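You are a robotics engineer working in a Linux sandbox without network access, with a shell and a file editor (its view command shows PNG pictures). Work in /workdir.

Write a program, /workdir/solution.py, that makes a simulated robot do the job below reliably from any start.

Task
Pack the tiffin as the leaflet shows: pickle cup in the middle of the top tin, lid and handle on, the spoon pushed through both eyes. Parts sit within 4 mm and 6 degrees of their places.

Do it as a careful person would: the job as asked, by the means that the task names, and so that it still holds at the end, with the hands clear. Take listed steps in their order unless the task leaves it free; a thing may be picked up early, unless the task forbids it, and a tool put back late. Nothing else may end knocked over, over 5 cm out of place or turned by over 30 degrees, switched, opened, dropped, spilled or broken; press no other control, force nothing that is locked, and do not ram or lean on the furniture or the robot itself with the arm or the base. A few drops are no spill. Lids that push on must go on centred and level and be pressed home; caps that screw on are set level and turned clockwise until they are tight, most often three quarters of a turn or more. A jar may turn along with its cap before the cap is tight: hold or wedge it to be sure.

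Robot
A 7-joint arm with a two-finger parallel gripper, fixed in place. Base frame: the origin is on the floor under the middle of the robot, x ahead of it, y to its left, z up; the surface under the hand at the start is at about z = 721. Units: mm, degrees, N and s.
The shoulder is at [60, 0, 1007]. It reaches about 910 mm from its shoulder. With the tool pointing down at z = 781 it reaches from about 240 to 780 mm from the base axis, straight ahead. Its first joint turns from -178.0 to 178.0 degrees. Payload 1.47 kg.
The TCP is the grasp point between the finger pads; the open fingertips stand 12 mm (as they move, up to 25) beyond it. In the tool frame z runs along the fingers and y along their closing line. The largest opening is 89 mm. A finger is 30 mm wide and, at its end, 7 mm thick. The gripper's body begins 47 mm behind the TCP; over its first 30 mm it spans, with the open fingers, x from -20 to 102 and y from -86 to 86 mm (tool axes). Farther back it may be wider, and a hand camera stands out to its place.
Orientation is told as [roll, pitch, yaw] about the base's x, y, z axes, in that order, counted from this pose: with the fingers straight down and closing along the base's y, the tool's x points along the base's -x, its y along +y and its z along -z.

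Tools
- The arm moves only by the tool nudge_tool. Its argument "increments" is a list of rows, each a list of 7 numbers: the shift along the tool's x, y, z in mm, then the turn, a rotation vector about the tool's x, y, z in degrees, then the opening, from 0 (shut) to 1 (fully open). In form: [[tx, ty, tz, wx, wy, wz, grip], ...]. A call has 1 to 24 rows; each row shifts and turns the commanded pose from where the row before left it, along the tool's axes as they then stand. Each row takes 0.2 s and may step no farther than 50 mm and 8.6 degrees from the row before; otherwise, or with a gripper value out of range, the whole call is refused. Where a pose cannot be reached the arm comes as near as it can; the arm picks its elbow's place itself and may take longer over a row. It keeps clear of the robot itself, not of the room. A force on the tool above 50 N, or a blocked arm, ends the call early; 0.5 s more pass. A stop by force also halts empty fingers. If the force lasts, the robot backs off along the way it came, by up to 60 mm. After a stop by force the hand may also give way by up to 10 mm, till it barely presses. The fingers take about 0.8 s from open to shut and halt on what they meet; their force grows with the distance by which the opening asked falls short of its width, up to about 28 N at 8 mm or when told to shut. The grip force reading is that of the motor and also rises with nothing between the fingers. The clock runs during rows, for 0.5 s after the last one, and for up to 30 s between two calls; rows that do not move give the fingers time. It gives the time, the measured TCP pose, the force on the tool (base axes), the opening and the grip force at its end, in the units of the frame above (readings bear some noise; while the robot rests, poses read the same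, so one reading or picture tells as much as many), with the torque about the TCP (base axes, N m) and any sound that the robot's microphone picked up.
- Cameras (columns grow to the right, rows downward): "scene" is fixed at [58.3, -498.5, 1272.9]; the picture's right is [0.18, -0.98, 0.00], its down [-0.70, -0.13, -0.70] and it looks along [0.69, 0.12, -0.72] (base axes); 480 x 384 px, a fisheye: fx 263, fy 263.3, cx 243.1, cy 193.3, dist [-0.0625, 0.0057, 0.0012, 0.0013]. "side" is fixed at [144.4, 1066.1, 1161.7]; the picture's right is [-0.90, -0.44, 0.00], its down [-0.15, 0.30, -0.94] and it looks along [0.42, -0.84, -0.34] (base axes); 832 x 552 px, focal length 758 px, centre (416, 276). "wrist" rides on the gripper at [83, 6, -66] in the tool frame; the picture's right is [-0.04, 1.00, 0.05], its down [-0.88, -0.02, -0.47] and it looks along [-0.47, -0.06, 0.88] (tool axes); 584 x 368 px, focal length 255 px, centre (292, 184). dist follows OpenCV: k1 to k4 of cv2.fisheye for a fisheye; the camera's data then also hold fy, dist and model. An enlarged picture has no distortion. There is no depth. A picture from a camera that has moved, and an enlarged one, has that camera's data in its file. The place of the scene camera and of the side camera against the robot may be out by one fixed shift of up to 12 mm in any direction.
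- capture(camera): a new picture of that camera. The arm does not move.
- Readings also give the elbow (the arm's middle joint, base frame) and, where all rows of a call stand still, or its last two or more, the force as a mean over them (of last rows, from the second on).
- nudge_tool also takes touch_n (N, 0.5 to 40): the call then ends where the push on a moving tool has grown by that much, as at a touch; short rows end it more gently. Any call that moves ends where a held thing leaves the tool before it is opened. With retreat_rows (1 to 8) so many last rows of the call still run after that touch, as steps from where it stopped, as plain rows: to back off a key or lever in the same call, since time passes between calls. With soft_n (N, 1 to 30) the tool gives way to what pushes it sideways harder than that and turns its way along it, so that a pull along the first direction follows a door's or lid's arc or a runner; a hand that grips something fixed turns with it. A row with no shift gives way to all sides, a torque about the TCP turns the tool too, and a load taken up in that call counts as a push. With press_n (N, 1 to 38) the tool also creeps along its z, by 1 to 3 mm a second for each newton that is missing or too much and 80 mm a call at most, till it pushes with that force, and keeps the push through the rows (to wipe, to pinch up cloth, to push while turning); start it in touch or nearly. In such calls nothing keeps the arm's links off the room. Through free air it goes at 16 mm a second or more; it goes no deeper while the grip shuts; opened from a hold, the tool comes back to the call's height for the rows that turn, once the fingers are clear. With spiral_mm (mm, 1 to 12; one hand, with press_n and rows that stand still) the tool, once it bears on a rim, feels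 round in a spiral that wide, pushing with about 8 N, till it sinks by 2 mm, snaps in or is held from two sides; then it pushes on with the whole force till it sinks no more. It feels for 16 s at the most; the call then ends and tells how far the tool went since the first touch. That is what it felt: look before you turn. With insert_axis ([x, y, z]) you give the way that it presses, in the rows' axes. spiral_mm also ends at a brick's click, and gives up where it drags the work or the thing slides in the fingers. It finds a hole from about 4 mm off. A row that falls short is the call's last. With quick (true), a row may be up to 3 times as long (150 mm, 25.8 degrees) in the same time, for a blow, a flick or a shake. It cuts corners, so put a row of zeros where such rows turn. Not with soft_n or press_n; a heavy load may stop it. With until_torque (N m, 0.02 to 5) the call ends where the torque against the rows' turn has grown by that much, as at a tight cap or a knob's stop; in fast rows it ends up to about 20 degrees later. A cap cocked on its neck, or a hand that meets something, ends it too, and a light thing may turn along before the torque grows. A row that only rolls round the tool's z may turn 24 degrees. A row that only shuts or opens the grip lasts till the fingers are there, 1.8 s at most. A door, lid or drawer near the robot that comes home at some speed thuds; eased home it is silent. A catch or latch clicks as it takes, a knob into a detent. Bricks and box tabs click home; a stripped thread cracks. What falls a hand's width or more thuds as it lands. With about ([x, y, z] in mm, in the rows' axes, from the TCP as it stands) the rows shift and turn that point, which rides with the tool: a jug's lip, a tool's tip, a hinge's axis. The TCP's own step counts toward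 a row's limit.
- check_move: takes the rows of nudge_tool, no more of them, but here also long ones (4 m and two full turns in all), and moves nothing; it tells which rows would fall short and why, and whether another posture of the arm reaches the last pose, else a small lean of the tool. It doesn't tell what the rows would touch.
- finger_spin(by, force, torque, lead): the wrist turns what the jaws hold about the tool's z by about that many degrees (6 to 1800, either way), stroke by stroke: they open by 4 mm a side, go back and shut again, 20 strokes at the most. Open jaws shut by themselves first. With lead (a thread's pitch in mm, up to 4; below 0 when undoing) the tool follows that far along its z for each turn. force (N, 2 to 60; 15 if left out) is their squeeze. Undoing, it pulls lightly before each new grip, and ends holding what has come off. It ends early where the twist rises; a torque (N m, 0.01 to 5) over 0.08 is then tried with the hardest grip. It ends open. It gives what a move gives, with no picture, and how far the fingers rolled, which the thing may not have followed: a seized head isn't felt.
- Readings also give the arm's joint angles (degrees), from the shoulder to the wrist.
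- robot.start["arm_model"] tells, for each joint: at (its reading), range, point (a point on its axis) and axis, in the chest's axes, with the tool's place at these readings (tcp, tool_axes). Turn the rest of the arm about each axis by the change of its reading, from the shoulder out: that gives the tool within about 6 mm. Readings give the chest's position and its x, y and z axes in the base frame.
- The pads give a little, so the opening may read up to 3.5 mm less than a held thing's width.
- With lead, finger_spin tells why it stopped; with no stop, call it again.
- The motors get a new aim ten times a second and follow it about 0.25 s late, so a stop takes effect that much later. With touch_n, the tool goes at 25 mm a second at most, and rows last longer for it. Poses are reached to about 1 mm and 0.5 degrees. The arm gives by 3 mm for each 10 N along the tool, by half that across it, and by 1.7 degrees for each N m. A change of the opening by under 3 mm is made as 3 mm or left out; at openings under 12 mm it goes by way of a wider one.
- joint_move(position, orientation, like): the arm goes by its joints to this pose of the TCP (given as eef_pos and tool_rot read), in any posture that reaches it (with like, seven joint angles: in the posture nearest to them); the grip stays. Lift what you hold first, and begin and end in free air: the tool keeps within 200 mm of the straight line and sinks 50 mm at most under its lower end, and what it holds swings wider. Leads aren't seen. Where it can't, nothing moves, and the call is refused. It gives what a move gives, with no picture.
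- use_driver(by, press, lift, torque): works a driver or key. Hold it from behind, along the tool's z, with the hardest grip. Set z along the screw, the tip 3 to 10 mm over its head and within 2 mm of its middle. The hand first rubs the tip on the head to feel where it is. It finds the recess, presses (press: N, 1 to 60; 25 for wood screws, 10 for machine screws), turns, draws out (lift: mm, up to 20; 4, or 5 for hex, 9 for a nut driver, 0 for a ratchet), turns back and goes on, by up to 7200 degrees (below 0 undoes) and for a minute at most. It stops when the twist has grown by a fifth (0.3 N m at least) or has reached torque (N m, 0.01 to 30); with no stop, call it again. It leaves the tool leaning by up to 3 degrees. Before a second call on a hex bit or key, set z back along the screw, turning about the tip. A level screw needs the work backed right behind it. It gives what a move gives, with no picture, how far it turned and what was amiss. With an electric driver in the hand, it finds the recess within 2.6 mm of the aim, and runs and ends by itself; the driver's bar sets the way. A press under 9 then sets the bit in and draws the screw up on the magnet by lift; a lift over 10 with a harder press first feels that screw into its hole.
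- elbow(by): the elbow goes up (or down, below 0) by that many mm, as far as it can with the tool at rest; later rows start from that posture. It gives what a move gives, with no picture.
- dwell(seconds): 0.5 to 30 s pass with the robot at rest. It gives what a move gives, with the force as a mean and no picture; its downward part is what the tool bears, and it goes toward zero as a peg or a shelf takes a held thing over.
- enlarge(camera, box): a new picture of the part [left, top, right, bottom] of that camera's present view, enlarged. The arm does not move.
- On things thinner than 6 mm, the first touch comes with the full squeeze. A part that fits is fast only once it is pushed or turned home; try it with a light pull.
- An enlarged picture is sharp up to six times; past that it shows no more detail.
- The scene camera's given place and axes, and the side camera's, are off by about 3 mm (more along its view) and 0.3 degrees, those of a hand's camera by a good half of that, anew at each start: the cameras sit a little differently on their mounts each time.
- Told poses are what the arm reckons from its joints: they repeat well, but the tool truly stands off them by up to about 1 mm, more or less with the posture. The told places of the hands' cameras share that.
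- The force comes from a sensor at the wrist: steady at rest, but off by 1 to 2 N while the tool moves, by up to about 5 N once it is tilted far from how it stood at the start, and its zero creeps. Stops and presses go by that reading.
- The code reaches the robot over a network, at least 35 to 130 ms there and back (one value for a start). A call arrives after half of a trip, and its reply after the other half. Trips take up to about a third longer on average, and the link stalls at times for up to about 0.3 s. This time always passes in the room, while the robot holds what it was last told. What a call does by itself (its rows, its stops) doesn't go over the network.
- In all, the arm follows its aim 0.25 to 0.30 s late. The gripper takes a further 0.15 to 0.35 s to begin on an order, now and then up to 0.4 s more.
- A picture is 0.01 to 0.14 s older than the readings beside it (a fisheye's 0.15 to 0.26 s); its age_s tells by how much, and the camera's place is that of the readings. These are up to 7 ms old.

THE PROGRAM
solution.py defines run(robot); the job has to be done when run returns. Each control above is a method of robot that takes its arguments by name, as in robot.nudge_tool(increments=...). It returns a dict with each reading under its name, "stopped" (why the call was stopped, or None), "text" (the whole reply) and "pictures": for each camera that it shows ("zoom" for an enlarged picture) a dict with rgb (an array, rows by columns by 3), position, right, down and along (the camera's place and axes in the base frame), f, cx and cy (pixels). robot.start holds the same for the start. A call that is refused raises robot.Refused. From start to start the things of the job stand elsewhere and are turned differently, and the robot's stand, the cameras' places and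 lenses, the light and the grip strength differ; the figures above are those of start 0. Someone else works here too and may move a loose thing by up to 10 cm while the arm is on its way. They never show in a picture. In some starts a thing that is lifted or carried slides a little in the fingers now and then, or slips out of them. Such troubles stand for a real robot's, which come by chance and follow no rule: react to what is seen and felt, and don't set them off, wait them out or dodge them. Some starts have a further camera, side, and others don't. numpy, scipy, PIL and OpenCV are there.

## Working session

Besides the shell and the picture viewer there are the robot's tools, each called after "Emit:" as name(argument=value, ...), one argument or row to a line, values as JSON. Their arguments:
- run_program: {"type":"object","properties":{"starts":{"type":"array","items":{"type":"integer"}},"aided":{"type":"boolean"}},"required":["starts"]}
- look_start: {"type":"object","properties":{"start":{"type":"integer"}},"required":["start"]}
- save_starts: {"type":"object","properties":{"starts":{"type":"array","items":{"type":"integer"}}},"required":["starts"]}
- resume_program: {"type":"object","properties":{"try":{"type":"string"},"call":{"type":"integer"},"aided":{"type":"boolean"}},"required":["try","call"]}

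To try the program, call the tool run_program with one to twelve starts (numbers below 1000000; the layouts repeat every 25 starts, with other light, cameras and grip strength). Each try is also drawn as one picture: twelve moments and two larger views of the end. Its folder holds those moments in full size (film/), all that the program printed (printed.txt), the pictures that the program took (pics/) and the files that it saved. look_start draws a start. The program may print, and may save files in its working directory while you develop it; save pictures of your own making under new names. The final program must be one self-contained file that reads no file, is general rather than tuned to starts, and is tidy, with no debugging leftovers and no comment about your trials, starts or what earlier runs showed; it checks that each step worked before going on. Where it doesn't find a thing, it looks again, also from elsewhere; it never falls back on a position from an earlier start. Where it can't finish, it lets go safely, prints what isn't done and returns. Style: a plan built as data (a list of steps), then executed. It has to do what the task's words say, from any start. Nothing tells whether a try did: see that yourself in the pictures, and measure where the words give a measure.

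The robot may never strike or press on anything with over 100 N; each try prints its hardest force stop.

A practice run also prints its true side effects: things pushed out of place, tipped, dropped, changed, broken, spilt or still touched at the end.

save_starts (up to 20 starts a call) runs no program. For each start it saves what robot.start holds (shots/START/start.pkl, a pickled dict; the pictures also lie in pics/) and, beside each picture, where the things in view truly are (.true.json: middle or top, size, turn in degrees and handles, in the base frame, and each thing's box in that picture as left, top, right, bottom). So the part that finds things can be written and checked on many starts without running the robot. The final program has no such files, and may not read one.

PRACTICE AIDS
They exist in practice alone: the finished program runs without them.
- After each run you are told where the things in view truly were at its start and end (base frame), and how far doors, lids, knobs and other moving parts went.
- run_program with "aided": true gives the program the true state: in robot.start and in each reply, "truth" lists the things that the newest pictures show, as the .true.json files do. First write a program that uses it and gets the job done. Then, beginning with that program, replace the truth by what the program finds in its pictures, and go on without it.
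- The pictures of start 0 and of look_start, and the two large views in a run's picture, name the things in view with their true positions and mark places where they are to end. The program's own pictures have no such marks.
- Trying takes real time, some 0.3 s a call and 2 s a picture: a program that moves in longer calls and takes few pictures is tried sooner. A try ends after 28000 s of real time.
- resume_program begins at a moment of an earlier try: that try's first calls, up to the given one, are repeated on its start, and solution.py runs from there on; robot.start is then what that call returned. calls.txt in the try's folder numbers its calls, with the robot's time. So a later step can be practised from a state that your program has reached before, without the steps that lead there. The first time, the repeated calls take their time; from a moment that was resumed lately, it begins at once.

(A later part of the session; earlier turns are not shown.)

```bash
cd /workdir && ls && wc -l src/*.py dev/*.py && cat build.sh && cat src/g_spoon.py
```

```text
build.sh
dev
last
lg
ls_shots.py
mont.py
noise.py
offs.py
ok.py
pics
runs
shots
sm
solution.py
src
start0
v
    85 src/a_geo.py
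   186 src/b_arm.py
   188 src/c_shapes.py
   368 src/d_vision.py
   145 src/e_world.py
   538 src/f_skills.py
   199 src/g_spoon.py
    52 src/h_plan.py
    36 dev/base.py
    16 dev/dbg.py
    39 dev/e1.py
    15 dev/e2.py
     4 dev/ed.py
    32 dev/lib.py
    53 dev/log.py
    10 dev/r1.py
     9 dev/r2.py
    11 dev/r9.py
     8 dev/restore.py
    11 dev/t1.py
    16 dev/t10.py
    20 dev/t11.py
    22 dev/t12.py
    10 dev/t13.py
    21 dev/t14.py
     7 dev/t15.py
     8 dev/t2.py
    22 dev/t3.py
    13 dev/t4.py
    18 dev/t5.py
    13 dev/t6.py
    12 dev/t7.py
    19 dev/t8.py
    32 dev/t9.py
    40 dev/util.py
  2278 total
cat /workdir/src/*.py /workdir/dev/log.py > /workdir/solution.py; python3 -m pyflakes /workdir/solution.py 2>/dev/null | head; python3 -c "import ast;ast.parse(open('/workdir/solution.py').read())"

    # -------------------------------- the spoon

    def lay_out(self, step):
        """Lift the spoon by its blade and lay it on the bare table, where the fingers can get at its shoulder."""
        world = self.world
        if not world.held:
            middle = [*(MAP_AXIS[cells].mean() for cells in world.area.nonzero()), world.table]
            self.overview = self.overlook(middle, -14) + self.overlook(middle, 14)
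            self.pick("spoon", SPOON_LIFTS)
        terrain = Terrain(world.heights())
        self.put_aside(lambda pose: terrain.cost(pose @ SPOON_GRIP.hand(6), SPOON_GRIP.gape))

    def thread(self, step):
        """Take the spoon by its shoulder and slide it through both eyes, as far as the fingers can go."""
        world = self.world
        pose, terrain = world.poses["spoon"], Terrain(world.heights(but="spoon"))
        if not world.held and pose[2, 3] > world.table + 50:
            if tilt_of(pose) < 5:
                return self.confirm_spoon()
            self.draw_out()
        if world.held or tilt_of(pose) > 4 or terrain.cost(pose @ SPOON_GRIP.hand(6), SPOON_GRIP.gape) > 2 * CRAMPED:
            self.lay_out(step)
        self.measure_frame(step)
        self.pick("spoon", [SPOON_GRIP], half_turns=(0,))
        self.slide_in(self.best_side())
        self.confirm_spoon()

    def eyes(self):
        """The spoon's two possible places, as it lies in the eyes."""
        lie = shift(-POST_FACE, 0, EYE_Z - 1)
        return [self.world.poses["frame"] @ spin @ lie for spin in turns_of("frame")]

    def way_to_go(self, spoon):
        """How far a pose of the spoon is from the nearer of its places, and that place."""
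        return cheapest([(length((eye - spoon)[:3, 3]), eye) for eye in self.eyes()])

    def best_side(self):
        """The held spoon's goal, in the middle of the eyes and on the side where the hand has more room."""
        world, options = self.world, []
        terrain = Terrain(world.heights(but="frame"))
        for eye in self.eyes():
            home = eye @ shift(z=1 + BLADE_THICKNESS / 2)
            hands = [home @ shift(x) @ inverse(world.hold) for x in (-BLADE - 16, -70, 0)]
            options.append((max(terrain.cost(hand, SPOON_GRIP.gape) for hand in hands), home))
        log('thread', [round(float(o[0])) if o[0] < 1e9 else -1 for o in options])
        return cheapest(options)[1]

    def slide_in(self, home):
        arm, world = self.arm, self.world
        self.convey(home @ shift(-BLADE - 16, 0, 35))
        self.gauge_tip(home)
        for x, careful in ((-BLADE + 12, 30), (-26, 2), (-11, 30)):
            short, push = self.advance(home @ shift(x), home[:3, 0], 0.9, 0, careful=careful, stride=1.5, fine=True)
            if push is not None and short > 2:
                raise Trouble("the spoon catches on its way through the eyes")
        world.poses["spoon"], world.held = upright(arm.pose @ world.hold), None
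        arm.line(shift(z=-1.5) @ arm.aim)
        arm.jaws(40)
        arm.line(shift(*-70 * home[:3, 0]) @ arm.aim, step=10)

    def draw_back(self):
        """Move the held spoon along its length till its tip is clear of the frame."""
        spoon = self.arm.aim @ self.world.hold
        way = max(0.0, BLADE + 16 - self.way_to_go(spoon)[0])
        self.arm.line(within_reach(shift(*-way * spoon[:3, 0]) @ self.arm.aim), step=6)

    def gauge_tip(self, home):
        """Rest the spoon's tip on the nearer post for a moment, to learn how high it is."""
        arm, world = self.arm, self.world
        lever = BLADE - 9
        on_post = home @ shift(-lever, 0, POST_TOP + BLADE_THICKNESS / 2 - EYE_Z)
        self.check_hold()
        short, push = self.advance(on_post, -UP, 0.45, beyond=18, careful=50, stride=1.0, fine=True)
        if push is None:
            raise Trouble("the spoon's tip does not meet the post")
        world.hold = world.hold @ turn(y=np.degrees(short / lever))
        arm.line(shift(z=6) @ arm.aim, step=8)
        self.draw_back()

    def push_home(self, step):
        """Push the spoon by its bowl till its shoulder is seen to lie against the post."""
        arm, world = self.arm, self.world
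        self.thread(step)
        for _ in range(4):
            spoon = upright(world.poses["spoon"])
            gap = difference(spoon, self.way_to_go(spoon)[1])[0]
            if gap < 1.8:
                return
            hand = spoon @ shift(-HEAD - 8, 0, -2) @ SPOON_GRIP.hand(6)
            behind = shift(*-9 * spoon[:3, 0]) @ hand
            self.travel(behind)
            arm.jaws(0)
            if arm.feel(behind, 1.8, careful=12, stride=2) is not None:
                raise Trouble("the fingers do not get down behind the spoon")
            push = arm.feel(shift(*(gap + 2) * spoon[:3, 0]) @ hand, 1.0, careful=200, fine=True)
            moved = max(0.0, (arm.pose - hand)[:3, 3] @ spoon[:3, 0])
            log('  push', push, moved, gap)
            world.poses["spoon"] = spoon @ shift(min(gap, moved))
            arm.line(behind, step=10)
            self.confirm_spoon()
        raise Trouble("the spoon does not go home")

    def confirm_spoon(self):
        """See that the spoon lies in the line of the eyes, with its tip in the farther one."""
        world = self.world
        self.rise()
        self.locate_posts(self.from_both_sides("frame"))
        views = self.from_both_sides("spoon")
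        pose, share = refit("spoon", SPOON_HEAD, world.poses["spoon"], views, world.solids(self.arm.pose, "spoon"))
        off = difference(self.way_to_go(pose)[1], pose)
        log_fit('confirm', self, "spoon", pose, share, views, off)
        if share < SPOON_HEAD.proof or abs(off[1:]).max() > 5:
            self.find_spoon()
            raise Trouble("the spoon does not lie in both eyes")
        world.poses["spoon"] = pose

    # -------------------------------- when things go wrong

    def recover(self, step):
        """After a trouble: if the held thing has left the fingers, find out where it is."""
        arm, world, name = self.arm, self.world, self.world.held
        arm.rest(arm.pose)
        if name == "spoon" and self.holding:
            self.draw_back()
        if name and not self.holding:
            log('LOST', name, arm.opening, (arm.pose @ world.hold)[:3, 3])
            world.poses[name], world.held = upright(arm.pose @ world.hold), None
            arm.jaws(self.grip.gape)
            if name == "spoon":
                self.find_spoon()
            else:
                self.seek(name, world.poses[name][:3, 3], step.height)

    def find_spoon(self):
        """Look for the spoon in the nearer eye, where it may hang at any depth and droop; then on the table."""
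        world, last = self.world, self.world.poses["spoon"]
        gap, eye = self.way_to_go(last)
        if gap < BLADE + 5:
            self.travel(last @ SPOON_GRIP.hand(6))
            views = self.from_both_sides("spoon", margin=35)
            solids = world.solids(self.arm.pose, "spoon")
            guesses = [eye @ turn(y=-droop) @ shift(-gap - more) for droop in range(0, 56, 5) for more in (0, 8, 16, 24)]
            pose, share = max((refit("spoon", SPOON_HEAD, guess, views, solids) for guess in guesses),
                              key=lambda result: result[1])
            log_fit('  HANGS', self, "spoon", pose, share, views, difference(eye, pose))
            if share > SHAPES["spoon"].proof:
                world.poses["spoon"] = pose
                return
        self.seek("spoon", last[:3, 3])

    def draw_out(self):
        """Take the spoon that hangs in one eye and draw it out along its length."""
        spoon = self.world.poses["spoon"]
        hand = spoon @ HANGING_GRIP.hand(-tilt_of(spoon) / 2)
        self.travel(hand)
        self.arm.jaws(HANGING_GRIP.gape)
        try:
            self.take("spoon", HANGING_GRIP, hand, lift=0)
        except Trouble:
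            self.find_spoon()
            raise
        self.draw_back()

    def stand_up(self, name="toppled handle"):
        """Right the handle: press on the upper edge of its plate, draw that away from the bar and down."""
        arm, world = self.arm, self.world
        terrain = Terrain(world.heights(but=name))

        def stroke(pose, hand):
            return [shift(*pose[:3, :3] @ point) @ hand for point in RIGHTING_STROKE]

        def best_hand(pose):
            hands = [pose @ shift(0, 2, 30 + fingertip(0)) @ turn(z=angle) @ DOWN for angle in (-90, 90)]
            options = [(max(terrain.cost(way, 0) for way in stroke(pose, hand)), hand) for hand in hands]
            return min(options, key=lambda option: option[0])

        if not world.held and best_hand(world.poses[name])[0] > CRAMPED:
            self.pick(name, TOPPLED_GRIPS)
        if world.held:
            self.put_aside(lambda pose: best_hand(pose)[0])
        _, hand = cheapest([best_hand(world.poses[name])])
        log('stand up', _)
        self.travel(hand)
        arm.jaws(0)
        if arm.feel(shift(z=-9) @ hand, 7, careful=15) is not None and arm.pose[2, 3] < hand[2, 3] + 5:
            arm.through(stroke(world.poses[name], arm.aim), step=1.5)
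        with suppress(Trouble):
            self.seek(name, hand[:3, 3])
        if name in world.poses:
            raise Trouble("the handle does not stand up")

    def withdraw(self, step):
        """Put down whatever is still held and take the hand well clear."""
        if self.world.held:
            self.put_aside()
        self.rise(room=80)
```

```bash
cd /workdir && cat src/h_plan.py src/e_world.py
```

```text
# ---------------------------------------------------------------- the plan


@dataclass(frozen=True)
class Step:
    text: str
    skill: object
    thing: str = ""
    height: float = 0.0     # where the thing's origin ends, over the table
    slack: float = 1.8      # how far above that it may come to bear
    lean: float = 45.0      # how far the hand may lean as it seats the thing
    press: bool = False


PLAN = [
    Step("find the parts", Packer.survey),
    Step("measure the frame", Packer.measure_frame),
    Step("green tin into the frame", Packer.stack, "green tin", 4),
    Step("red tin onto the green one", Packer.stack, "red tin", 46),
    Step("blue tin onto the red one", Packer.stack, "blue tin", 88),
    Step("pickle cup into the middle of the blue tin", Packer.stack, "cup", 100, slack=4, lean=10),
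    Step("lid on, pressed home", Packer.stack, "lid", 130, slack=4.5, press=True),
    Step("handle over both posts", Packer.stack, "handle", 157, slack=6),
    Step("spoon off its rest", Packer.lay_out),
    Step("spoon through both eyes", Packer.thread),
    Step("spoon pushed home", Packer.push_home),
]
LAST_STEP = Step("hand clear", Packer.withdraw)
ATTEMPTS = 8


def carry_out(packer, step, refusal):
    """Try a step till it has worked. False if it does not."""
    for attempt in range(ATTEMPTS):
        try:
            log('STEP', step.text)
            packer.recover(step)
            step.skill(packer, step)
            return True
        except (Trouble, refusal) as trouble:
            log('TROUBLE', trouble)
            print(f"{step.text}, attempt {attempt + 1}: {trouble}")
    return False


def run(robot):
    packer, to_do = Packer(robot), list(PLAN)
    while to_do and carry_out(packer, to_do[0], robot.Refused):
        to_do.pop(0)
    if not carry_out(packer, LAST_STEP, robot.Refused):
        to_do.append(LAST_STEP)
    print("Not done: " + "; ".join(step.text for step in to_do) if to_do else "The tiffin is packed.")
# ---------------------------------------------------------------- the table and what is on it

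LEAFLET_WIDTH, LEAFLET_HEIGHT = 420.0, 265.0
CELL, MAP_HALF = 2.5, 1100.0
MAP_AXIS = np.arange(-MAP_HALF, MAP_HALF, CELL) + CELL / 2


def cells_of(points):
    return tuple(np.clip((points[..., k] + MAP_HALF) / CELL, 0, len(MAP_AXIS) - 1).astype(int) for k in (0, 1))


def widened(grid, margin):
    return cv2.dilate(grid, cv2.getStructuringElement(cv2.MORPH_ELLIPSE, (2 * round(margin / CELL) + 1,) * 2))


def solid_heights(things):
    """A map of the tops of things, given as (shape, pose); 0 where there is none."""
    heights = np.zeros((len(MAP_AXIS),) * 2, np.float32)
    for shape, pose in things:
        rows, columns = (slice(max(0, cell - 56), cell + 56) for cell in cells_of(pose[:3, 3]))
        x, y = MAP_AXIS[rows, None, None], MAP_AXIS[None, columns, None]
        for solid in placed(shape.solids, pose):
            tops = (solid[:, 3] + CELL / 2 - x * solid[:, 0] - y * solid[:, 1]) / np.maximum(solid[:, 2], 1e-4)
            heights[rows, columns] = np.maximum(heights[rows, columns], tops[..., solid[:, 2] > -0.01].min(2))
    return heights


def spanned(grid):
    """A map that is 1 on and between the cells that are set."""
    hull = cv2.convexHull(cv2.findNonZero(grid))
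    return cv2.fillConvexPoly(np.zeros_like(grid), hull, 1)


def draw_leaflet(heights, points, table):
    """Redraw the largest steep, flat face among the points as the clean plane that it is."""
    rows = np.c_[points[:, :2], np.ones(len(points))]

    def plane_through(chosen):
        return np.linalg.lstsq(rows[chosen], points[chosen, 2], rcond=None)[0]

    def lying_on(plane):
        return (abs(rows @ plane - points[:, 2]) < 12) & (1 < length(plane[:2]) < 3)

    triples = np.random.default_rng(0).integers(max(1, len(points)), size=(min(600, len(points)), 3))
    chosen = max((lying_on(plane_through(triple)) for triple in triples), key=np.sum, default=np.zeros(0))
    if chosen.sum() < 150:
        return
    plane = plane_through(lying_on(plane_through(chosen)))
    along = unit(np.array([-plane[1], plane[0]]))
    places = np.sort(points[lying_on(plane), :2] @ along)
    ends = max(np.split(places, np.flatnonzero(places[8:] - places[:-8] > 30) + 4), key=len)[[0, -1]]
    x, y = np.meshgrid(MAP_AXIS, MAP_AXIS, indexing="ij")
    rise = plane[0] * x + plane[1] * y + plane[2] - table
    half = max(np.ptp(ends) / 2, LEAFLET_WIDTH - np.ptp(ends) / 2)
    zone = (abs(x * along[0] + y * along[1] - ends.mean()) < half) & (rise > -110) & (rise < 330)
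    heights[zone] = ((table + np.minimum(rise, LEAFLET_HEIGHT) + 8) * (rise > 0))[zone]


def clutter_heights(clouds, table, known):
    """A map of the tall things that point clouds show round the known ones, whose steel mirrors false points."""
    levels = table + np.arange(50, 331, 10)
    sides = np.arange(-MAP_HALF, MAP_HALF + 1, 4 * CELL)
    counts = [np.histogramdd(cloud, [sides, sides, levels])[0] for cloud in clouds]
    votes = sum(ndimage.maximum_filter(count, 3) >= 3 for count in counts)
    filled = (sum(counts) >= 4) & (votes >= 2) | (sum(counts) >= 15) & (levels[1:] > table + 200)
    heights = np.kron((filled * levels[1:]).max(2), np.ones((4, 4))).astype(np.float32)
    points = np.vstack(clouds)[::10]
    draw_leaflet(heights, points[points[:, 2] > levels[0]], table)
    heights[widened(known, 22) > 0] = 0
    patches = ndimage.label(widened(heights, 5))[0]
    outside = (heights > 0) & (widened(spanned(known), 30) == 0)
    return heights * (np.bincount(patches.ravel(), outside.ravel())[patches] * CELL ** 2 > 550)


class Terrain:
    """Judges how well the hand keeps clear of a map of heights."""

    def __init__(self, heights):
        self.layers = [(widened(heights, margin) + margin, weight) for margin, weight in ((3, 30), (10, 4), (25, 0.7))]

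    def cost(self, hand, opening):
        effort = strain(hand)
        if effort == np.inf:
            return effort
        points = np.vstack([carry(hand, hand_points(opening)), forearm_points(hand)])
        cells = cells_of(points)
        return effort + sum(weight * np.log1p((points[:, 2] < layer[cells]).sum()) for layer, weight in self.layers)

    def lift(self, points):
        """How far points have to rise to be well clear."""
        return max(0.0, float((self.layers[-1][0][cells_of(points)] - points[:, 2]).max()))


class World:
    """Where things are believed to be."""

    def __init__(self):
        self.table = 725.0                  # only a first guess, till the survey measures it
        self.poses = {}                     # the frame and all loose things
        self.packed = {}                    # for what is in the frame, its pose in the frame's axes
        self.held, self.hold = None, None   # what is in the hand, and its pose in the tool's axes
        self.clutter = solid_heights([])
        self.area = solid_heights([])       # a stretch that is known to be table

    @property
    def top(self):
        """The uppermost of the wide, round things in the frame."""
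        return (["frame"] + [name for name in self.packed if name in (*TINS, "lid")])[-1]

    def in_frame(self, name):
        return length((self.poses[name] - self.poses["frame"])[:2, 3]) < 35

    def shape(self, name):
        """A thing's shape; the frame's takes in what has been packed."""
        frame = SHAPES["frame"]
        if name != "frame" or not self.packed:
            return SHAPES[name]
        rim = SHAPES[self.top].flat + np.pad(self.packed[self.top][:3, 3], (0, 6))
        solids = [solid for other, pose in self.packed.items() for solid in placed(SHAPES[other].solids, pose)]
        return Shape(np.vstack([rim, POSTS]), frame.solids + solids, (rim[0, 2],), rim, frame.period, frame.proof)

    def solids(self, hand, but):
        """What may hide the named thing."""
        poses = {**self.poses, self.held: hand @ self.hold} if self.held else self.poses
        shape = SHAPES.get if but == "cup" else self.shape      # the tins are open to a look at the cup
        return [solid for name, pose in poses.items() if name != but for solid in placed(shape(name).solids, pose)]

    def route(self, start, end, radius):
        """Three points of a way for a load that is short and leads over bare table as far as it can."""
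        risk = 1 + 4 * widened(np.uint8(self.heights() > 0), radius) + 4 * (self.area == 0)

        def cost(corners):
            return sum(length((b - a)[:2]) * risk[cells_of(np.linspace(a, b, 30))].mean()
                       for a, b in zip(corners, corners[1:]))

        bends = [(start + end) / 2 + (x, y, 0) for x, y in product(range(-160, 161, 20), repeat=2)]
        return min((np.array([start, bend, end]) for bend in bends), key=cost)

    def heights(self, but=None, hollow=False):
        """A map of all that stands about; with hollow, of the frame without its tins."""
        things = [(SHAPES[name] if hollow else self.shape(name), upright(pose))
                  for name, pose in self.poses.items() if name not in (but, self.held)]
        return np.maximum(self.clutter, solid_heights(things))
```

```bash
cd /workdir && cat src/f_skills.py
```

```text
# ---------------------------------------------------------------- grips


@dataclass(frozen=True)
class Grip:
    point: tuple            # where the pads bear, in the thing's axes
    depth: float            # how far below that the fingertips go
    width: float            # the opening that it reads when held
    gape: float             # the opening to come and go with
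    leans: tuple = (0, 4, -4, 8, -8, 15, -15, 22, -22, 29, 36, 43, 50, 57)  # of the hand, about its closing line
    play: tuple = (3, 3, 3, 0, 0, 0)    # how the thing may be seen to shift and turn in it; empty if it is hidden
    squeeze: float = 0.0    # the opening to ask for
    spare: float = 5.5      # how much of the depth it can do without
    drops: tuple = (3, 9, 15)           # how far down to look for a thing that has slid in it

    def hand(self, lean, half_turn=0):
        """The hand's pose in the thing's axes; a leaning finger is raised for its lower corner."""
        beyond = (self.depth - 10 * abs(np.sin(np.radians(lean)))) / np.cos(np.radians(lean))
        return (shift(*self.point) @ turn(z=180 + half_turn) @ turn(y=lean)
                @ DOWN @ shift(z=beyond - fingertip(self.width)))

    def clear(self, name):
        """The rise that takes the fingertips from the grip to just over the thing."""
        return shift(z=SHAPES[name].top - self.point[2] + self.depth + 9)


GRIPS = {**{name: Grip((0, TIN_RADIUS - 2.5, 45), depth, 5.0, 26) for name, depth in zip(TINS, (15.5, 17.5, 20))},
         "cup": Grip((0, 0, 20), 15, 38.3, 56, squeeze=34),
         "lid": Grip((0, 0, 20), 8.5, 25.5, 46),
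         "handle": Grip((0, 0, BAR_Z), 22, 15.5, 38, play=(3, 0.3, 0, 4, 0, 0.3))}
TOPPLED_GRIPS = [Grip((0, 48, 7.5), 6, 15.5, 34, play=()), Grip((0, 2, 25), 14, 4.0, 26, play=())]
SPOON_GRIP = Grip((-7, 0, 0), 6.5, 14.8, 28, (6, 12, 18), play=(1, 2, 0, 0, 0, 2), drops=())
HANGING_GRIP = Grip((-9, 0, 0), 9, 14.8, 32, play=())
SPOON_LIFTS = [Grip((x, 0, 0), 8, 6.8, 17, (0, 10, -10, 20, -20), play=(), spare=5) for x in (24, 100, 50, 76)]
SPOON_FLAT = shift(z=5.2) @ turn(y=1.3)     # how the spoon lies on a table
CRAMPED = 30.0                              # a cost from which on a thing is better put down and gripped anew


def turns_of(name):
    """The turns about its axis that make no difference to a thing."""
    return [turn(z=angle) for angle in np.arange(0, 360, SHAPES[name].period or 10)]


def cheapest(options):
    """The option, a tuple that begins with its cost, that costs least."""
    best = min(options, key=lambda option: option[0])
    if best[0] == np.inf:
        raise Trouble("it is out of the arm's reach")
    return best


# ---------------------------------------------------------------- skills

# Polar poses (see to_polar) from which the table is surveyed, with bearings counted from the work's.
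STATIONS = [(0, 460, 1130, 0, 0, -30), (-22, 540, 1120, 0, 0, -36), (0, 640, 1130, 0, 0, -52),
            (22, 540, 1120, 0, 0, -36), (10, 540, 1080, -90, 0, 0), (-10, 500, 1080, 90, 0, 0),
            (0, 420, 1080, 155, 0, 0)]
CARRY_HEIGHT = 72.0     # of a load over the table: clear of all the loose parts, wherever they may stand
RIGHTING_STROKE = [(0, -11, 0), (0, -19, -2), (0, -23, -11), (0, -25, -20), (0, -45, -18)]
WIGGLES = [radius * toward(angle)[:2] for radius in (1.5, 3) for angle in (0, 180, 60, 240, 120, 300)]


class Packer:
    def __init__(self, robot):
        self.arm = Arm(robot)
        self.camera = Camera(robot, self.arm)
        self.world = World()
        self.failed = []        # hand poses at which a grip did not work
        self.grip = None        # the grip on what is held
        self.overview = []      # the latest pictures of the whole table

    @property
    def holding(self):
        """Whether the fingers stand as wide as they should on the thing that they took."""
        return abs(self.arm.opening - self.grip.width) < 2.7

    # -------------------------------- getting about

    def outline(self, hand):
        """Points on the hand and on what it holds."""
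        points = carry(hand, hand_points(round(self.arm.opening, -1)))
        if not self.world.held:
            return points
        edges = SHAPES[self.world.held].edges[:, :3]
        return np.vstack([points, carry(hand @ self.world.hold, edges * [1, 1, 0])])

    def above(self, hand, room=22.0):
        """The hand, raised till it and its load are higher than the tiffin."""
        level = self.world.table + self.world.shape("frame").top + room
        return shift(z=max(0.0, level - self.outline(hand)[:, 2].min())) @ hand

    def rise(self, room=22.0):
        goal = within_reach(self.above(self.arm.aim, room))
        if goal[2, 3] > self.arm.aim[2, 3] + 1:
            self.arm.line(goal, step=14)

    def travel(self, hand):
        """Go over everything to a place above the given pose."""
        arm = self.arm
        self.rise()
        if arm.wound:
            self.straighten()
        arm.aim = arm.pose
        goal, terrain = within_reach(self.above(hand)), Terrain(self.world.clutter)
        lift = max(terrain.lift(self.outline(pose)) for pose in arm.way(goal))
        log('  travel lift', lift)
        if lift:
            arm.line(within_reach(shift(z=lift) @ arm.aim))
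        arm.swing(within_reach(shift(z=lift) @ goal))
        if lift:
            arm.line(goal)
        log('    joints', arm.reply['joint angles'])

    def straighten(self, goal=None):
        """Bring the arm back into its plain posture, high over the table."""
        log('  UNWIND', self.arm.reply['joint angles'])
        self.arm.line(within_reach(shift(z=STATIONS[0][2] - self.arm.aim[2, 3]) @ self.arm.aim), step=35)
        self.arm.unwind(self.arm.aim if goal is None else goal)

    def convey(self, pose):
        """Carry the held thing to a pose: low, round other things, and rising only where it has to."""
        arm, world = self.arm, self.world
        arm.aim, goal = arm.pose, within_reach(pose @ inverse(world.hold))
        foot = SHAPES[world.held].flat[:, :3] * [1, 1, 0]
        middle, terrain = carry(world.hold, foot.mean(0)), Terrain(world.heights())
        corners = world.route(carry(arm.aim, middle), carry(goal, middle), np.ptp(foot, axis=0).sum() / 4)
        marks = np.cumsum([0] + [length(leg[:2]) for leg in np.diff(corners, axis=0)])
        hands = [arm.aim] + arm.way(goal, step=15)
        for k, mark in enumerate(np.linspace(0, marks[-1], len(hands))):
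            place = [np.interp(mark, marks, corners[:, axis]) for axis in (0, 1)] + [world.table + CARRY_HEIGHT]
            hands[k] = within_reach(shift(*place - carry(hands[k], middle)) @ hands[k])
        lifts = [terrain.lift(np.vstack([self.outline(hand), forearm_points(hand)])) for hand in hands]
        lifts = [arm.aim[2, 3] - hands[0][2, 3], *lifts, goal[2, 3] - hands[-1][2, 3]]
        arch = np.minimum(np.maximum.accumulate(lifts), np.maximum.accumulate(lifts[::-1])[::-1])
        lifts = ndimage.maximum_filter(arch, 3)[1:-1]
        log('  convey', marks, lifts[::4].round())
        arm.through([within_reach(shift(z=lift) @ hand) for lift, hand in zip(lifts, hands)] + [goal], step=18)
        log('    joints', arm.reply['joint angles'])

    # -------------------------------- looking

    def survey(self, step):
        """Find the things and the table, map the clutter and learn how the camera really sits."""
        arm, camera, world = self.arm, self.camera, self.world
        bearing = self.bearing_of_work()
        stations, triples = [], []
        for station in STATIONS:
            hand = from_polar(np.add(station, np.eye(6)[0] * bearing))
            triples.append([])
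            for aside in (-35 * toward(heading(hand[:3, 0])), 35 * hand[:3, 1], np.zeros(3)):
                arm.swing(shift(*aside) @ hand)
                triples[-1].append(camera.shoot())
            stations.append(camera.quarters())
        views = self.overview = sum(stations, [])
        sightings = [seen for station in stations for seen in sight_tins(station, world.table) if seen[0]]
        if len(sightings) < 5:
            raise Trouble("the tins are not to be seen")
        world.poses = cross_sightings(sightings)
        for _ in range(3):
            correction, world.poses = calibrate(stations, world.poses)
            camera.correction = camera.correction @ correction
            for view in views + sum(triples, []):
                view.pose = view.told @ camera.correction
        middle = np.mean([pose[:3, 3] for pose in world.poses.values()], 0)
        world.table = middle[2]
        log('  camera', difference(np.eye(4), camera.correction), 'table', world.table)
        for name in PARTS:
            if name not in world.poses:
                pose = search(name, SHAPES[name], views, world.table, middle, 480, world.solids(arm.pose, name))
                if pose is not None:
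                    world.poses[name] = pose
        clouds = [stereo(triple[2], triple[:2]) for triple in triples]
        known = solid_heights([(SHAPES[name], upright(pose)) for name, pose in world.poses.items()])
        world.clutter, world.area = clutter_heights(clouds, world.table, known), spanned(known)
        for name in PARTS:
            if name not in world.poses:
                self.seek(name, middle)
        world.area[widened(solid_heights([(SHAPES["spoon"], upright(world.poses["spoon"]))]), 16) > 0] = 0
        log_world(self)

    def bearing_of_work(self):
        first = to_polar(self.arm.aim)[0]
        self.straighten(from_polar((first, *STATIONS[0][1:])))
        for offset in (0, -45, 45, -90, 90):
            self.arm.swing(from_polar((np.clip(first + offset, -140, 140), *STATIONS[0][1:])))
            sightings = sight_tins(self.camera.quarters(), self.world.table)
            if sightings:
                bearing = heading(np.mean([pose[:3, 3] for _, pose, _ in sightings], 0) - SHOULDER)
                self.arm.swing(from_polar((bearing, *STATIONS[0][1:])))
                sightings += sight_tins(self.camera.quarters(), self.world.table)
                bearings = [heading(pose[:3, 3] - SHOULDER) for _, pose, _ in sightings]
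                return (min(bearings) + max(bearings)) / 2
        raise Trouble("the tins are not to be seen")

    def overlook(self, point, aside=0.0):
        """Pictures from straight over a point, or from so many degrees round the robot."""
        bearing, radius = to_polar(shift(*point) @ DOWN)[:2]
        self.travel(from_polar((bearing + aside, np.clip(radius - 40, 400, 680), self.world.table + 330, 0, 0, -28)))
        return self.camera.quarters()

    def seek(self, name, near, height=None):
        """Look for a thing that is lost, from more and more places: at height in the frame, and on the table."""
        world, views = self.world, []
        forms = [name] + [form for form in SHAPES if form != name and (form in name or name in form)]
        for asides, span in (((-8, 8), 220), ((28,), 450), ((-28,), 450)):
            for aside in asides:
                views = views[-4:] + self.overlook(near, aside)
            guesses = [(name, world.table + height, world.poses["frame"][:3, 3], 90)] if height else []
            for form, *place in guesses + [(form, world.table, near, span) for form in forms]:
                pose = search(form, world.shape(form), views, *place, world.solids(self.arm.pose, name))
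                if pose is not None:
                    world.poses.pop(name, None)
                    world.poses[form] = pose
                    log('  SOUGHT', form, pose[:3, 3], err(form, pose))
                    if form != name:
                        raise Trouble(f"found the {form} instead of the {name}")
                    return
        raise Trouble(f"the {name} is not to be seen")

    def close_ups(self, name, pose, margin=10.0):
        points = self.world.shape(name).flat[:, :3]
        parts = [points]
        if name == "frame":
            parts += [POSTS[(POSTS[:, 2] > 140) & (POSTS[:, 0] * side > 0), :3] for side in (-1, 1)]
        if name == "spoon":
            parts = [points[points[:, 0] < 30], points[points[:, 0] > 30]]
        return [self.camera.close_up(carry(pose, part), margin) for part in parts]

    def from_both_sides(self, name, margin=10.0):
        """Close-ups of a thing from its left and its right, with the hand turned as it is."""
        pose, views, start = self.world.poses[name], [], self.arm.aim
        middle = carry(pose, self.world.shape(name).flat[:, :3].mean(0))
        left = unit(start[:3, 1] * [1, 1, 0])
        ahead = np.cross(UP, left) * (30 + 0.7 * (start[2, 3] - middle[2]) * start[2, 0])
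        for side in (-1, 1):
            hand = shift(*(middle - ahead + 60 * side * left - start[:3, 3])[:2]) @ start
            self.arm.line(within_reach(shift(z=Terrain(self.world.clutter).lift(self.outline(hand))) @ hand))
            views += self.close_ups(name, pose, margin)
        self.arm.line(start)
        return views

    def track(self, name, views):
        """Update a thing's pose from pictures. False if it has been moved; then it is sought."""
        world, shape = self.world, self.world.shape(name)
        before = world.poses[name]
        pose, share = refit(name, shape, before, views, world.solids(views[-1].hand, name))
        log_fit('  track', self, name, pose, share, views, difference(before, pose))
        if share > shape.proof:
            world.poses[name] = pose
            return True
        self.seek(name, before[:3, 3])
        return False

    def glance(self):
        """Check that the things in plain view are still in their places."""
        world, views = self.world, self.camera.quarters()
        for name, pose in list(world.poses.items()):
            shape, solids = world.shape(name), world.solids(self.arm.pose, name)
            if np.any([view.shows(carry(pose, shape.flat[:, :3]), solids) for view in views], 0).mean() > 0.8:
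                share = refit(name, shape, pose, views, solids)[1]
                log('    glance', name, share)
                if share < 0.7 * shape.proof:
                    self.seek(name, pose[:3, 3])
                    return length((world.poses[name] - pose)[:3, 3]) < 5
        return True

    def check_hold(self):
        """See how the thing sits in the fingers now. False if it has slid down or sagged in them."""
        world, name, grip = self.world, self.world.held, self.grip
        if not grip.play:
            return True
        shape, before, pads = SHAPES[name], self.arm.pose @ world.hold, shift(*grip.point)
        views, solids = self.close_ups(name, shift(z=-3) @ before), world.solids(self.arm.pose, name)
        pose, share = fit(shape, before, views, grip.play, 4, solids, grip.point)
        pose, share = fit(shape, pose, views, grip.play, 2.5, solids, grip.point)
        log_fit('  hold2', self, name, pose, share, views, difference(before, pose))
        if share < 0.85 and grip.drops:
            slides = [shift(x, 0, -drop) @ turn(x=sag) for x, drop, sag in product((0, -6, 6), grip.drops, (0, 5))]
            free = [4, 1, 4, 4, 4, grip.play[5]]
            slid, match = max((fit(shape, before @ pads @ slide @ inverse(pads), views, free, 5, solids, grip.point)
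                               for slide in slides), key=lambda result: result[1])
            if match > max(share + 0.12, 0.6) and length(difference(pose, slid)[2:5]) > 2:
                pose, share = fit(shape, slid, views, free, 2.5, solids, grip.point)
                log_fit('  SLID', self, name, pose, share, views, difference(before, pose))
        if share < 0.5 * shape.proof:
            raise Trouble(f"the {name} is not to be seen in the hand")
        world.hold = inverse(self.arm.pose) @ pose
        return length(difference(before, pose)[2:5]) < 4

    # -------------------------------- taking and leaving

    def pick(self, name, grips, half_turns=(0, 180), later=lambda hand: 0.0):
        """Take a thing up; later tells what a hand pose in the thing's axes will cost afterwards."""
        arm, world = self.arm, self.world
        for _ in range(4):
            terrain, options = Terrain(world.heights(but=name, hollow=world.in_frame(name))), []
            for grip, half_turn in product(grips, half_turns):
                for local in (grip.hand(lean, half_turn) for lean in grip.leans):
                    extra = later(local) + 2 * grips.index(grip)
                    for spin in turns_of(name):
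                        hand = world.poses[name] @ spin @ local
                        repeats = sum(length((hand - other)[:3, 3]) < 12 for other in self.failed)
                        options.append((terrain.cost(hand, grip.gape) + extra + 25 * repeats, grip, spin, local))
            cost, grip, spin, local = cheapest(options)
            world.poses[name] = world.poses[name] @ spin
            log('pick', name, 'cost', cost, grip.point, to_polar(world.poses[name] @ local), stretch_of(world.poses[name] @ local))
            self.travel(world.poses[name] @ local)
            arm.jaws(grip.gape)
            hover = arm.aim
            if not self.glance() or arm.aim is not hover:
                continue
            views = self.from_both_sides(name) if name == "spoon" else self.close_ups(name, world.poses[name])
            if not self.track(name, views):
                continue
            if arm.feel(within_reach(grip.clear(name) @ world.poses[name] @ local), 3, careful=0) is not None:
                self.failed.append(world.poses[name] @ local)
                raise Trouble(f"something is in the way to the {name}")
            if self.track(name, self.close_ups(name, world.poses[name])):
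                return self.take(name, grip, world.poses[name] @ local)
        raise Trouble(f"the {name} does not stay in one place")

    def take(self, name, grip, hand, lift=20):
        """Go down to the pose hand, grip the thing and lift it a little."""
        arm, world = self.arm, self.world
        self.failed.append(hand)
        arm.line(within_reach(shift(z=arm.aim[2, 3] - hand[2, 3]) @ hand))
        if arm.feel(hand, 1.6) is not None:
            arm.line(shift(z=0.4) @ arm.pose)
        log('  take: short by', arm.pose[2, 3] - hand[2, 3])
        if arm.pose[2, 3] - hand[2, 3] > grip.spare:
            raise Trouble(f"the fingers do not get down beside the {name}")
        arm.jaws(grip.squeeze)
        log('  take: opening', arm.opening, arm.reply['grasp_force'])
        self.grip = grip
        if not self.holding:
            arm.jaws(grip.gape)
            raise Trouble(f"the fingers did not close on the {name}")
        self.failed.pop()
        world.held, world.hold = name, inverse(arm.pose) @ world.poses[name]
        arm.line(within_reach(shift(z=lift) @ arm.aim), step=5)
        if not self.check_hold():
            self.set_down(world.poses[name])
            raise Trouble(f"the {name} has slid in the fingers")

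    def advance(self, goal, way, limit, beyond=7.0, **options):
        """Bring the held thing to goal along way, by feel; gives how far short it stops, and the push met."""
        arm, hand = self.arm, goal @ inverse(self.world.hold)
        arm.line(shift(*way * ((arm.aim - hand)[:3, 3] @ way)) @ hand, step=5)
        push = arm.feel(shift(*way * beyond) @ hand, limit, **options)
        log('  advance', push, (arm.pose - hand)[:3, 3])
        return (hand - arm.pose)[:3, 3] @ way, push

    def ease_in(self, goal, slack, limit, **options):
        """Lower the held thing to within slack of goal; where it catches, back off and try a little aside."""
        offset, guesses = np.zeros(2), iter(WIGGLES)
        for tries in range(len(WIGGLES)):
            short, push = self.advance(shift(*offset) @ goal, -UP, limit, **options)
            if push is None or short < slack * (1 + 0.1 * tries):
                return
            self.arm.line(shift(z=4) @ self.arm.pose, step=3)
            if self.check_hold():
                guided = length(push[:2]) > 0.25 * length(push)
                offset = offset + unit(push[:2]) if guided else self.world.poses["frame"][:2, :2] @ next(guesses)
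        raise Trouble(f"the {self.world.held} does not go into its place")

    def release(self):
        arm, world, name = self.arm, self.world, self.world.held
        arm.line(shift(z=-0.8) @ arm.pose)
        world.poses[name], world.held = arm.pose @ world.hold, None
        arm.jaws(self.grip.width + 12)
        arm.line(within_reach(self.grip.clear(name) @ arm.aim), step=6)

    def free_places(self, name):
        """Poses for the held thing on the table, the barest places first, with what they cost."""
        world = self.world
        rows, columns = (np.flatnonzero(world.area.any(axis)) for axis in (1, 0))
        edges = edge_field(self.overview, MAP_AXIS[rows], MAP_AXIS[columns], world.table, False)
        busy = np.ones_like(world.clutter)
        busy[np.ix_(rows, columns)] = np.hypot(*edges).T
        busy[(busy == 0) | (world.area == 0) | (world.heights() > 0)] = 3
        busy = widened(busy, 12) + 0.3 * widened(busy, 35)
        places = []
        for x, y in product(MAP_AXIS[rows[::8]], MAP_AXIS[columns[::8]]):
            for angle in np.arange(0, SHAPES[name].period or 1, 30):
                pose = shift(x, y, world.table) @ turn(z=angle) @ (SPOON_FLAT if name == "spoon" else np.eye(4))
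                foot = carry(pose, np.vstack([SHAPES[name].flat[::4, :3] * share for share in (1, 0.5)]))
                places.append((40 * float(busy[cells_of(foot)].max()), pose))
        log_busy(busy)
        return sorted(places, key=lambda place: place[0])

    def put_aside(self, later=lambda pose: 0.0):
        """Set the held thing down on a bare place; later tells what a pose of it will cost afterwards."""
        world, name = self.world, self.world.held
        terrain, options = Terrain(world.heights()), []
        for cost, pose in self.free_places(name):
            cost += 0.03 * abs(length((pose[:3, 3] - SHOULDER)[:2]) - 480)
            if options and cost > min(option[0] for option in options) - 2:
                continue
            cost += later(pose)
            options += [(cost + terrain.cost(pose @ spin @ inverse(world.hold), self.grip.gape), pose @ spin)
                        for spin in turns_of(name)]
        cost, pose = cheapest(options)
        log('put aside', name, cost, pose[:3, 3], len(options))
        self.convey(shift(z=CARRY_HEIGHT) @ pose)
        with suppress(Trouble):
            self.check_hold()
        self.set_down(pose)

    def set_down(self, pose):
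        name = self.world.held
        if self.advance(pose, -UP, 2.0, careful=25)[0] > 25:
            raise Trouble(f"the place for the {name} is not free")
        self.release()
        self.world.poses[name] = pose

    # -------------------------------- packing

    def seat_of(self, step):
        """A thing's place: over what it rests on, drawn toward the frame's axis by a part of their play."""
        world = self.world
        below = np.zeros(2) if step.thing == "handle" else world.packed.get(world.top, np.eye(4))[:2, 3]
        return world.poses["frame"] @ shift(*unit(below) * max(0.0, length(below) - 0.7), step.height)

    def best_turn(self, step, hold, terrain):
        """What it costs to seat a thing so held, and the turn about the frame's axis to give it."""
        options = []
        for spin in turns_of(step.thing):
            hand = self.seat_of(step) @ spin @ inverse(hold)
            entry = strain(shift(z=POST_TOP + 6 - step.height) @ hand)
            cost = terrain.cost(hand, GRIPS[step.thing].gape) + 0.3 * entry + 2 * CRAMPED * (tilt_of(hand) > step.lean)
            options.append((cost, spin))
        return min(options, key=lambda option: option[0])

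    def stack(self, step):
        """Take a thing and seat it in the frame."""
        world, name = self.world, step.thing

        def seating(hand):
            return min(self.best_turn(step, inverse(hand), terrain)[0], 1.5 * CRAMPED)

        if "toppled handle" in world.poses:
            self.stand_up()
        if not world.held and world.in_frame(name) and not step.press:
            with suppress(Trouble):
                return self.confirm(step)
        for may_regrip in (True, False):
            terrain = Terrain(world.heights(but=name, hollow=True))
            if not world.held:
                self.pick(name, [GRIPS[name]], later=seating)
            log('  seating', seating(inverse(world.hold)))
            if may_regrip and seating(inverse(world.hold)) > CRAMPED:
                self.put_aside()
        for _ in range(3):
            _, spin = cheapest([self.best_turn(step, world.hold, Terrain(world.heights(hollow=True)))])
            self.convey(shift(z=POST_TOP + 25 - step.height) @ self.seat_of(step) @ spin)
            if self.check_hold() and self.track("frame", self.close_ups("frame", world.poses["frame"])):
                break
        else:
            raise Trouble(f"the {name} or the frame does not stay in one place")
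        self.seat(step, spin)
        self.release()
        self.confirm(step)

    def measure_frame(self, step):
        """Look at the frame from both sides of the line of its posts."""
        for _ in range(3):
            hands = [self.world.poses["frame"] @ spin @ DOWN for spin in turns_of("frame")]
            self.travel(min(hands, key=lambda hand: abs(spin_of(hand))))
            views = self.from_both_sides("frame")
            if self.track("frame", views):
                return self.locate_posts(views)
        raise Trouble("the frame does not stay in one place")

    def locate_posts(self, views):
        world = self.world
        posts = replace(world.shape("frame"), edges=POSTS)
        pose, share = refit("frame", posts, world.poses["frame"], views, world.solids(views[-1].hand, "frame"), 3)
        log_fit('  posts', self, 'frame', pose, share, [], difference(world.poses["frame"], pose))
        if share > posts.proof:
            world.poses["frame"] = pose

    def locate_top(self, views, reach):
        world = self.world
        whole, frame = world.shape("frame"), world.poses["frame"]
        pose, share = fit(replace(whole, edges=whole.flat), frame, views, [1.5, 1.5, 0, 0, 0, 0], reach,
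                          world.solids(views[-1].hand, "frame"))
        log_fit('  top', self, 'frame', pose, share, views if len(views) == 1 else [], (pose - frame)[:3, 3])
        if share > 0.5 and world.packed:
            world.packed[world.top] = inverse(frame) @ pose @ world.packed[world.top]
            log('    top is', err(world.top, frame @ world.packed[world.top]))
        elif share > 0.5:
            world.poses["frame"] = pose

    def seat(self, step, spin):
        """Lower the held thing past the tips of the posts, look again from close by, and set it in."""
        arm, world = self.arm, self.world
        arm.line(shift(z=POST_TOP + 6 - step.height) @ self.seat_of(step) @ spin @ inverse(world.hold), step=8)
        goal = self.seat_of(step) @ spin
        if step.thing != "handle":
            self.ease_in(shift(z=POST_TOP - 12 - step.height) @ goal, 0, 1.7, beyond=0, careful=20, stride=2)
            self.ease_in(shift(z=16) @ goal, 0, 2.0, beyond=0, careful=2)
            self.check_hold()
            self.locate_top([self.camera.close_up(carry(world.poses["frame"], world.shape("frame").flat[:, :3]))], 2)
            goal = self.seat_of(step) @ spin
        self.ease_in(goal, step.slack, 3.0, careful=40)
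        if step.press:
            self.press(goal @ inverse(world.hold))

    def press(self, goal):
        """Push the held lid down till it has sunk and sinks no more, without dragging the tins aside."""
        arm = self.arm
        zero, push, heights = arm.rest(), np.zeros(3), [arm.pose[2, 3]] * 3
        for _ in range(30):
            aside = 0.3 * push[:2] + 0.4 * (goal - arm.pose)[:2, 3]
            push = arm.rest(shift(*np.clip(aside, -1, 1), -1.5) @ arm.aim) - zero
            heights.append(arm.pose[2, 3])
            log('    press', push, (arm.pose - goal)[:3, 3])
            sunk = heights[-1] < max(heights[0] - 2.2, goal[2, 3] + 0.8)
            if push[2] > 38 or push[2] > 18 and sunk and heights[-4] - heights[-1] < 0.4:
                break

    def confirm(self, step):
        """See that a thing that was let go sits in its place."""
        world, name, shape = self.world, step.thing, SHAPES[step.thing]
        self.rise()
        views = self.from_both_sides("frame")
        self.locate_posts(views)
        solids = world.solids(self.arm.pose, name)
        pose, share = fit(shape, world.poses[name], views, [3, 3, 3, 2, 2, 2 if shape.period else 0], 4, solids)
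        local = inverse(world.poses["frame"]) @ pose
        log_fit('confirm', self, name, pose, share, views, np.r_[local[:3, 3] - step.height * UP, tilt_of(local)])
        if share < 0.8 * shape.proof:
            raise Trouble(f"the {name} is not to be seen in the frame")
        world.poses[name] = pose
        if length(local[:2, 3]) > 3.5 or abs(local[2, 3] - step.height) > 2.0 or tilt_of(local) > 4:
            raise Trouble(f"the {name} does not sit right")
        world.packed[name] = shift(*local[:2, 3], step.height)
        del world.poses[name]
```

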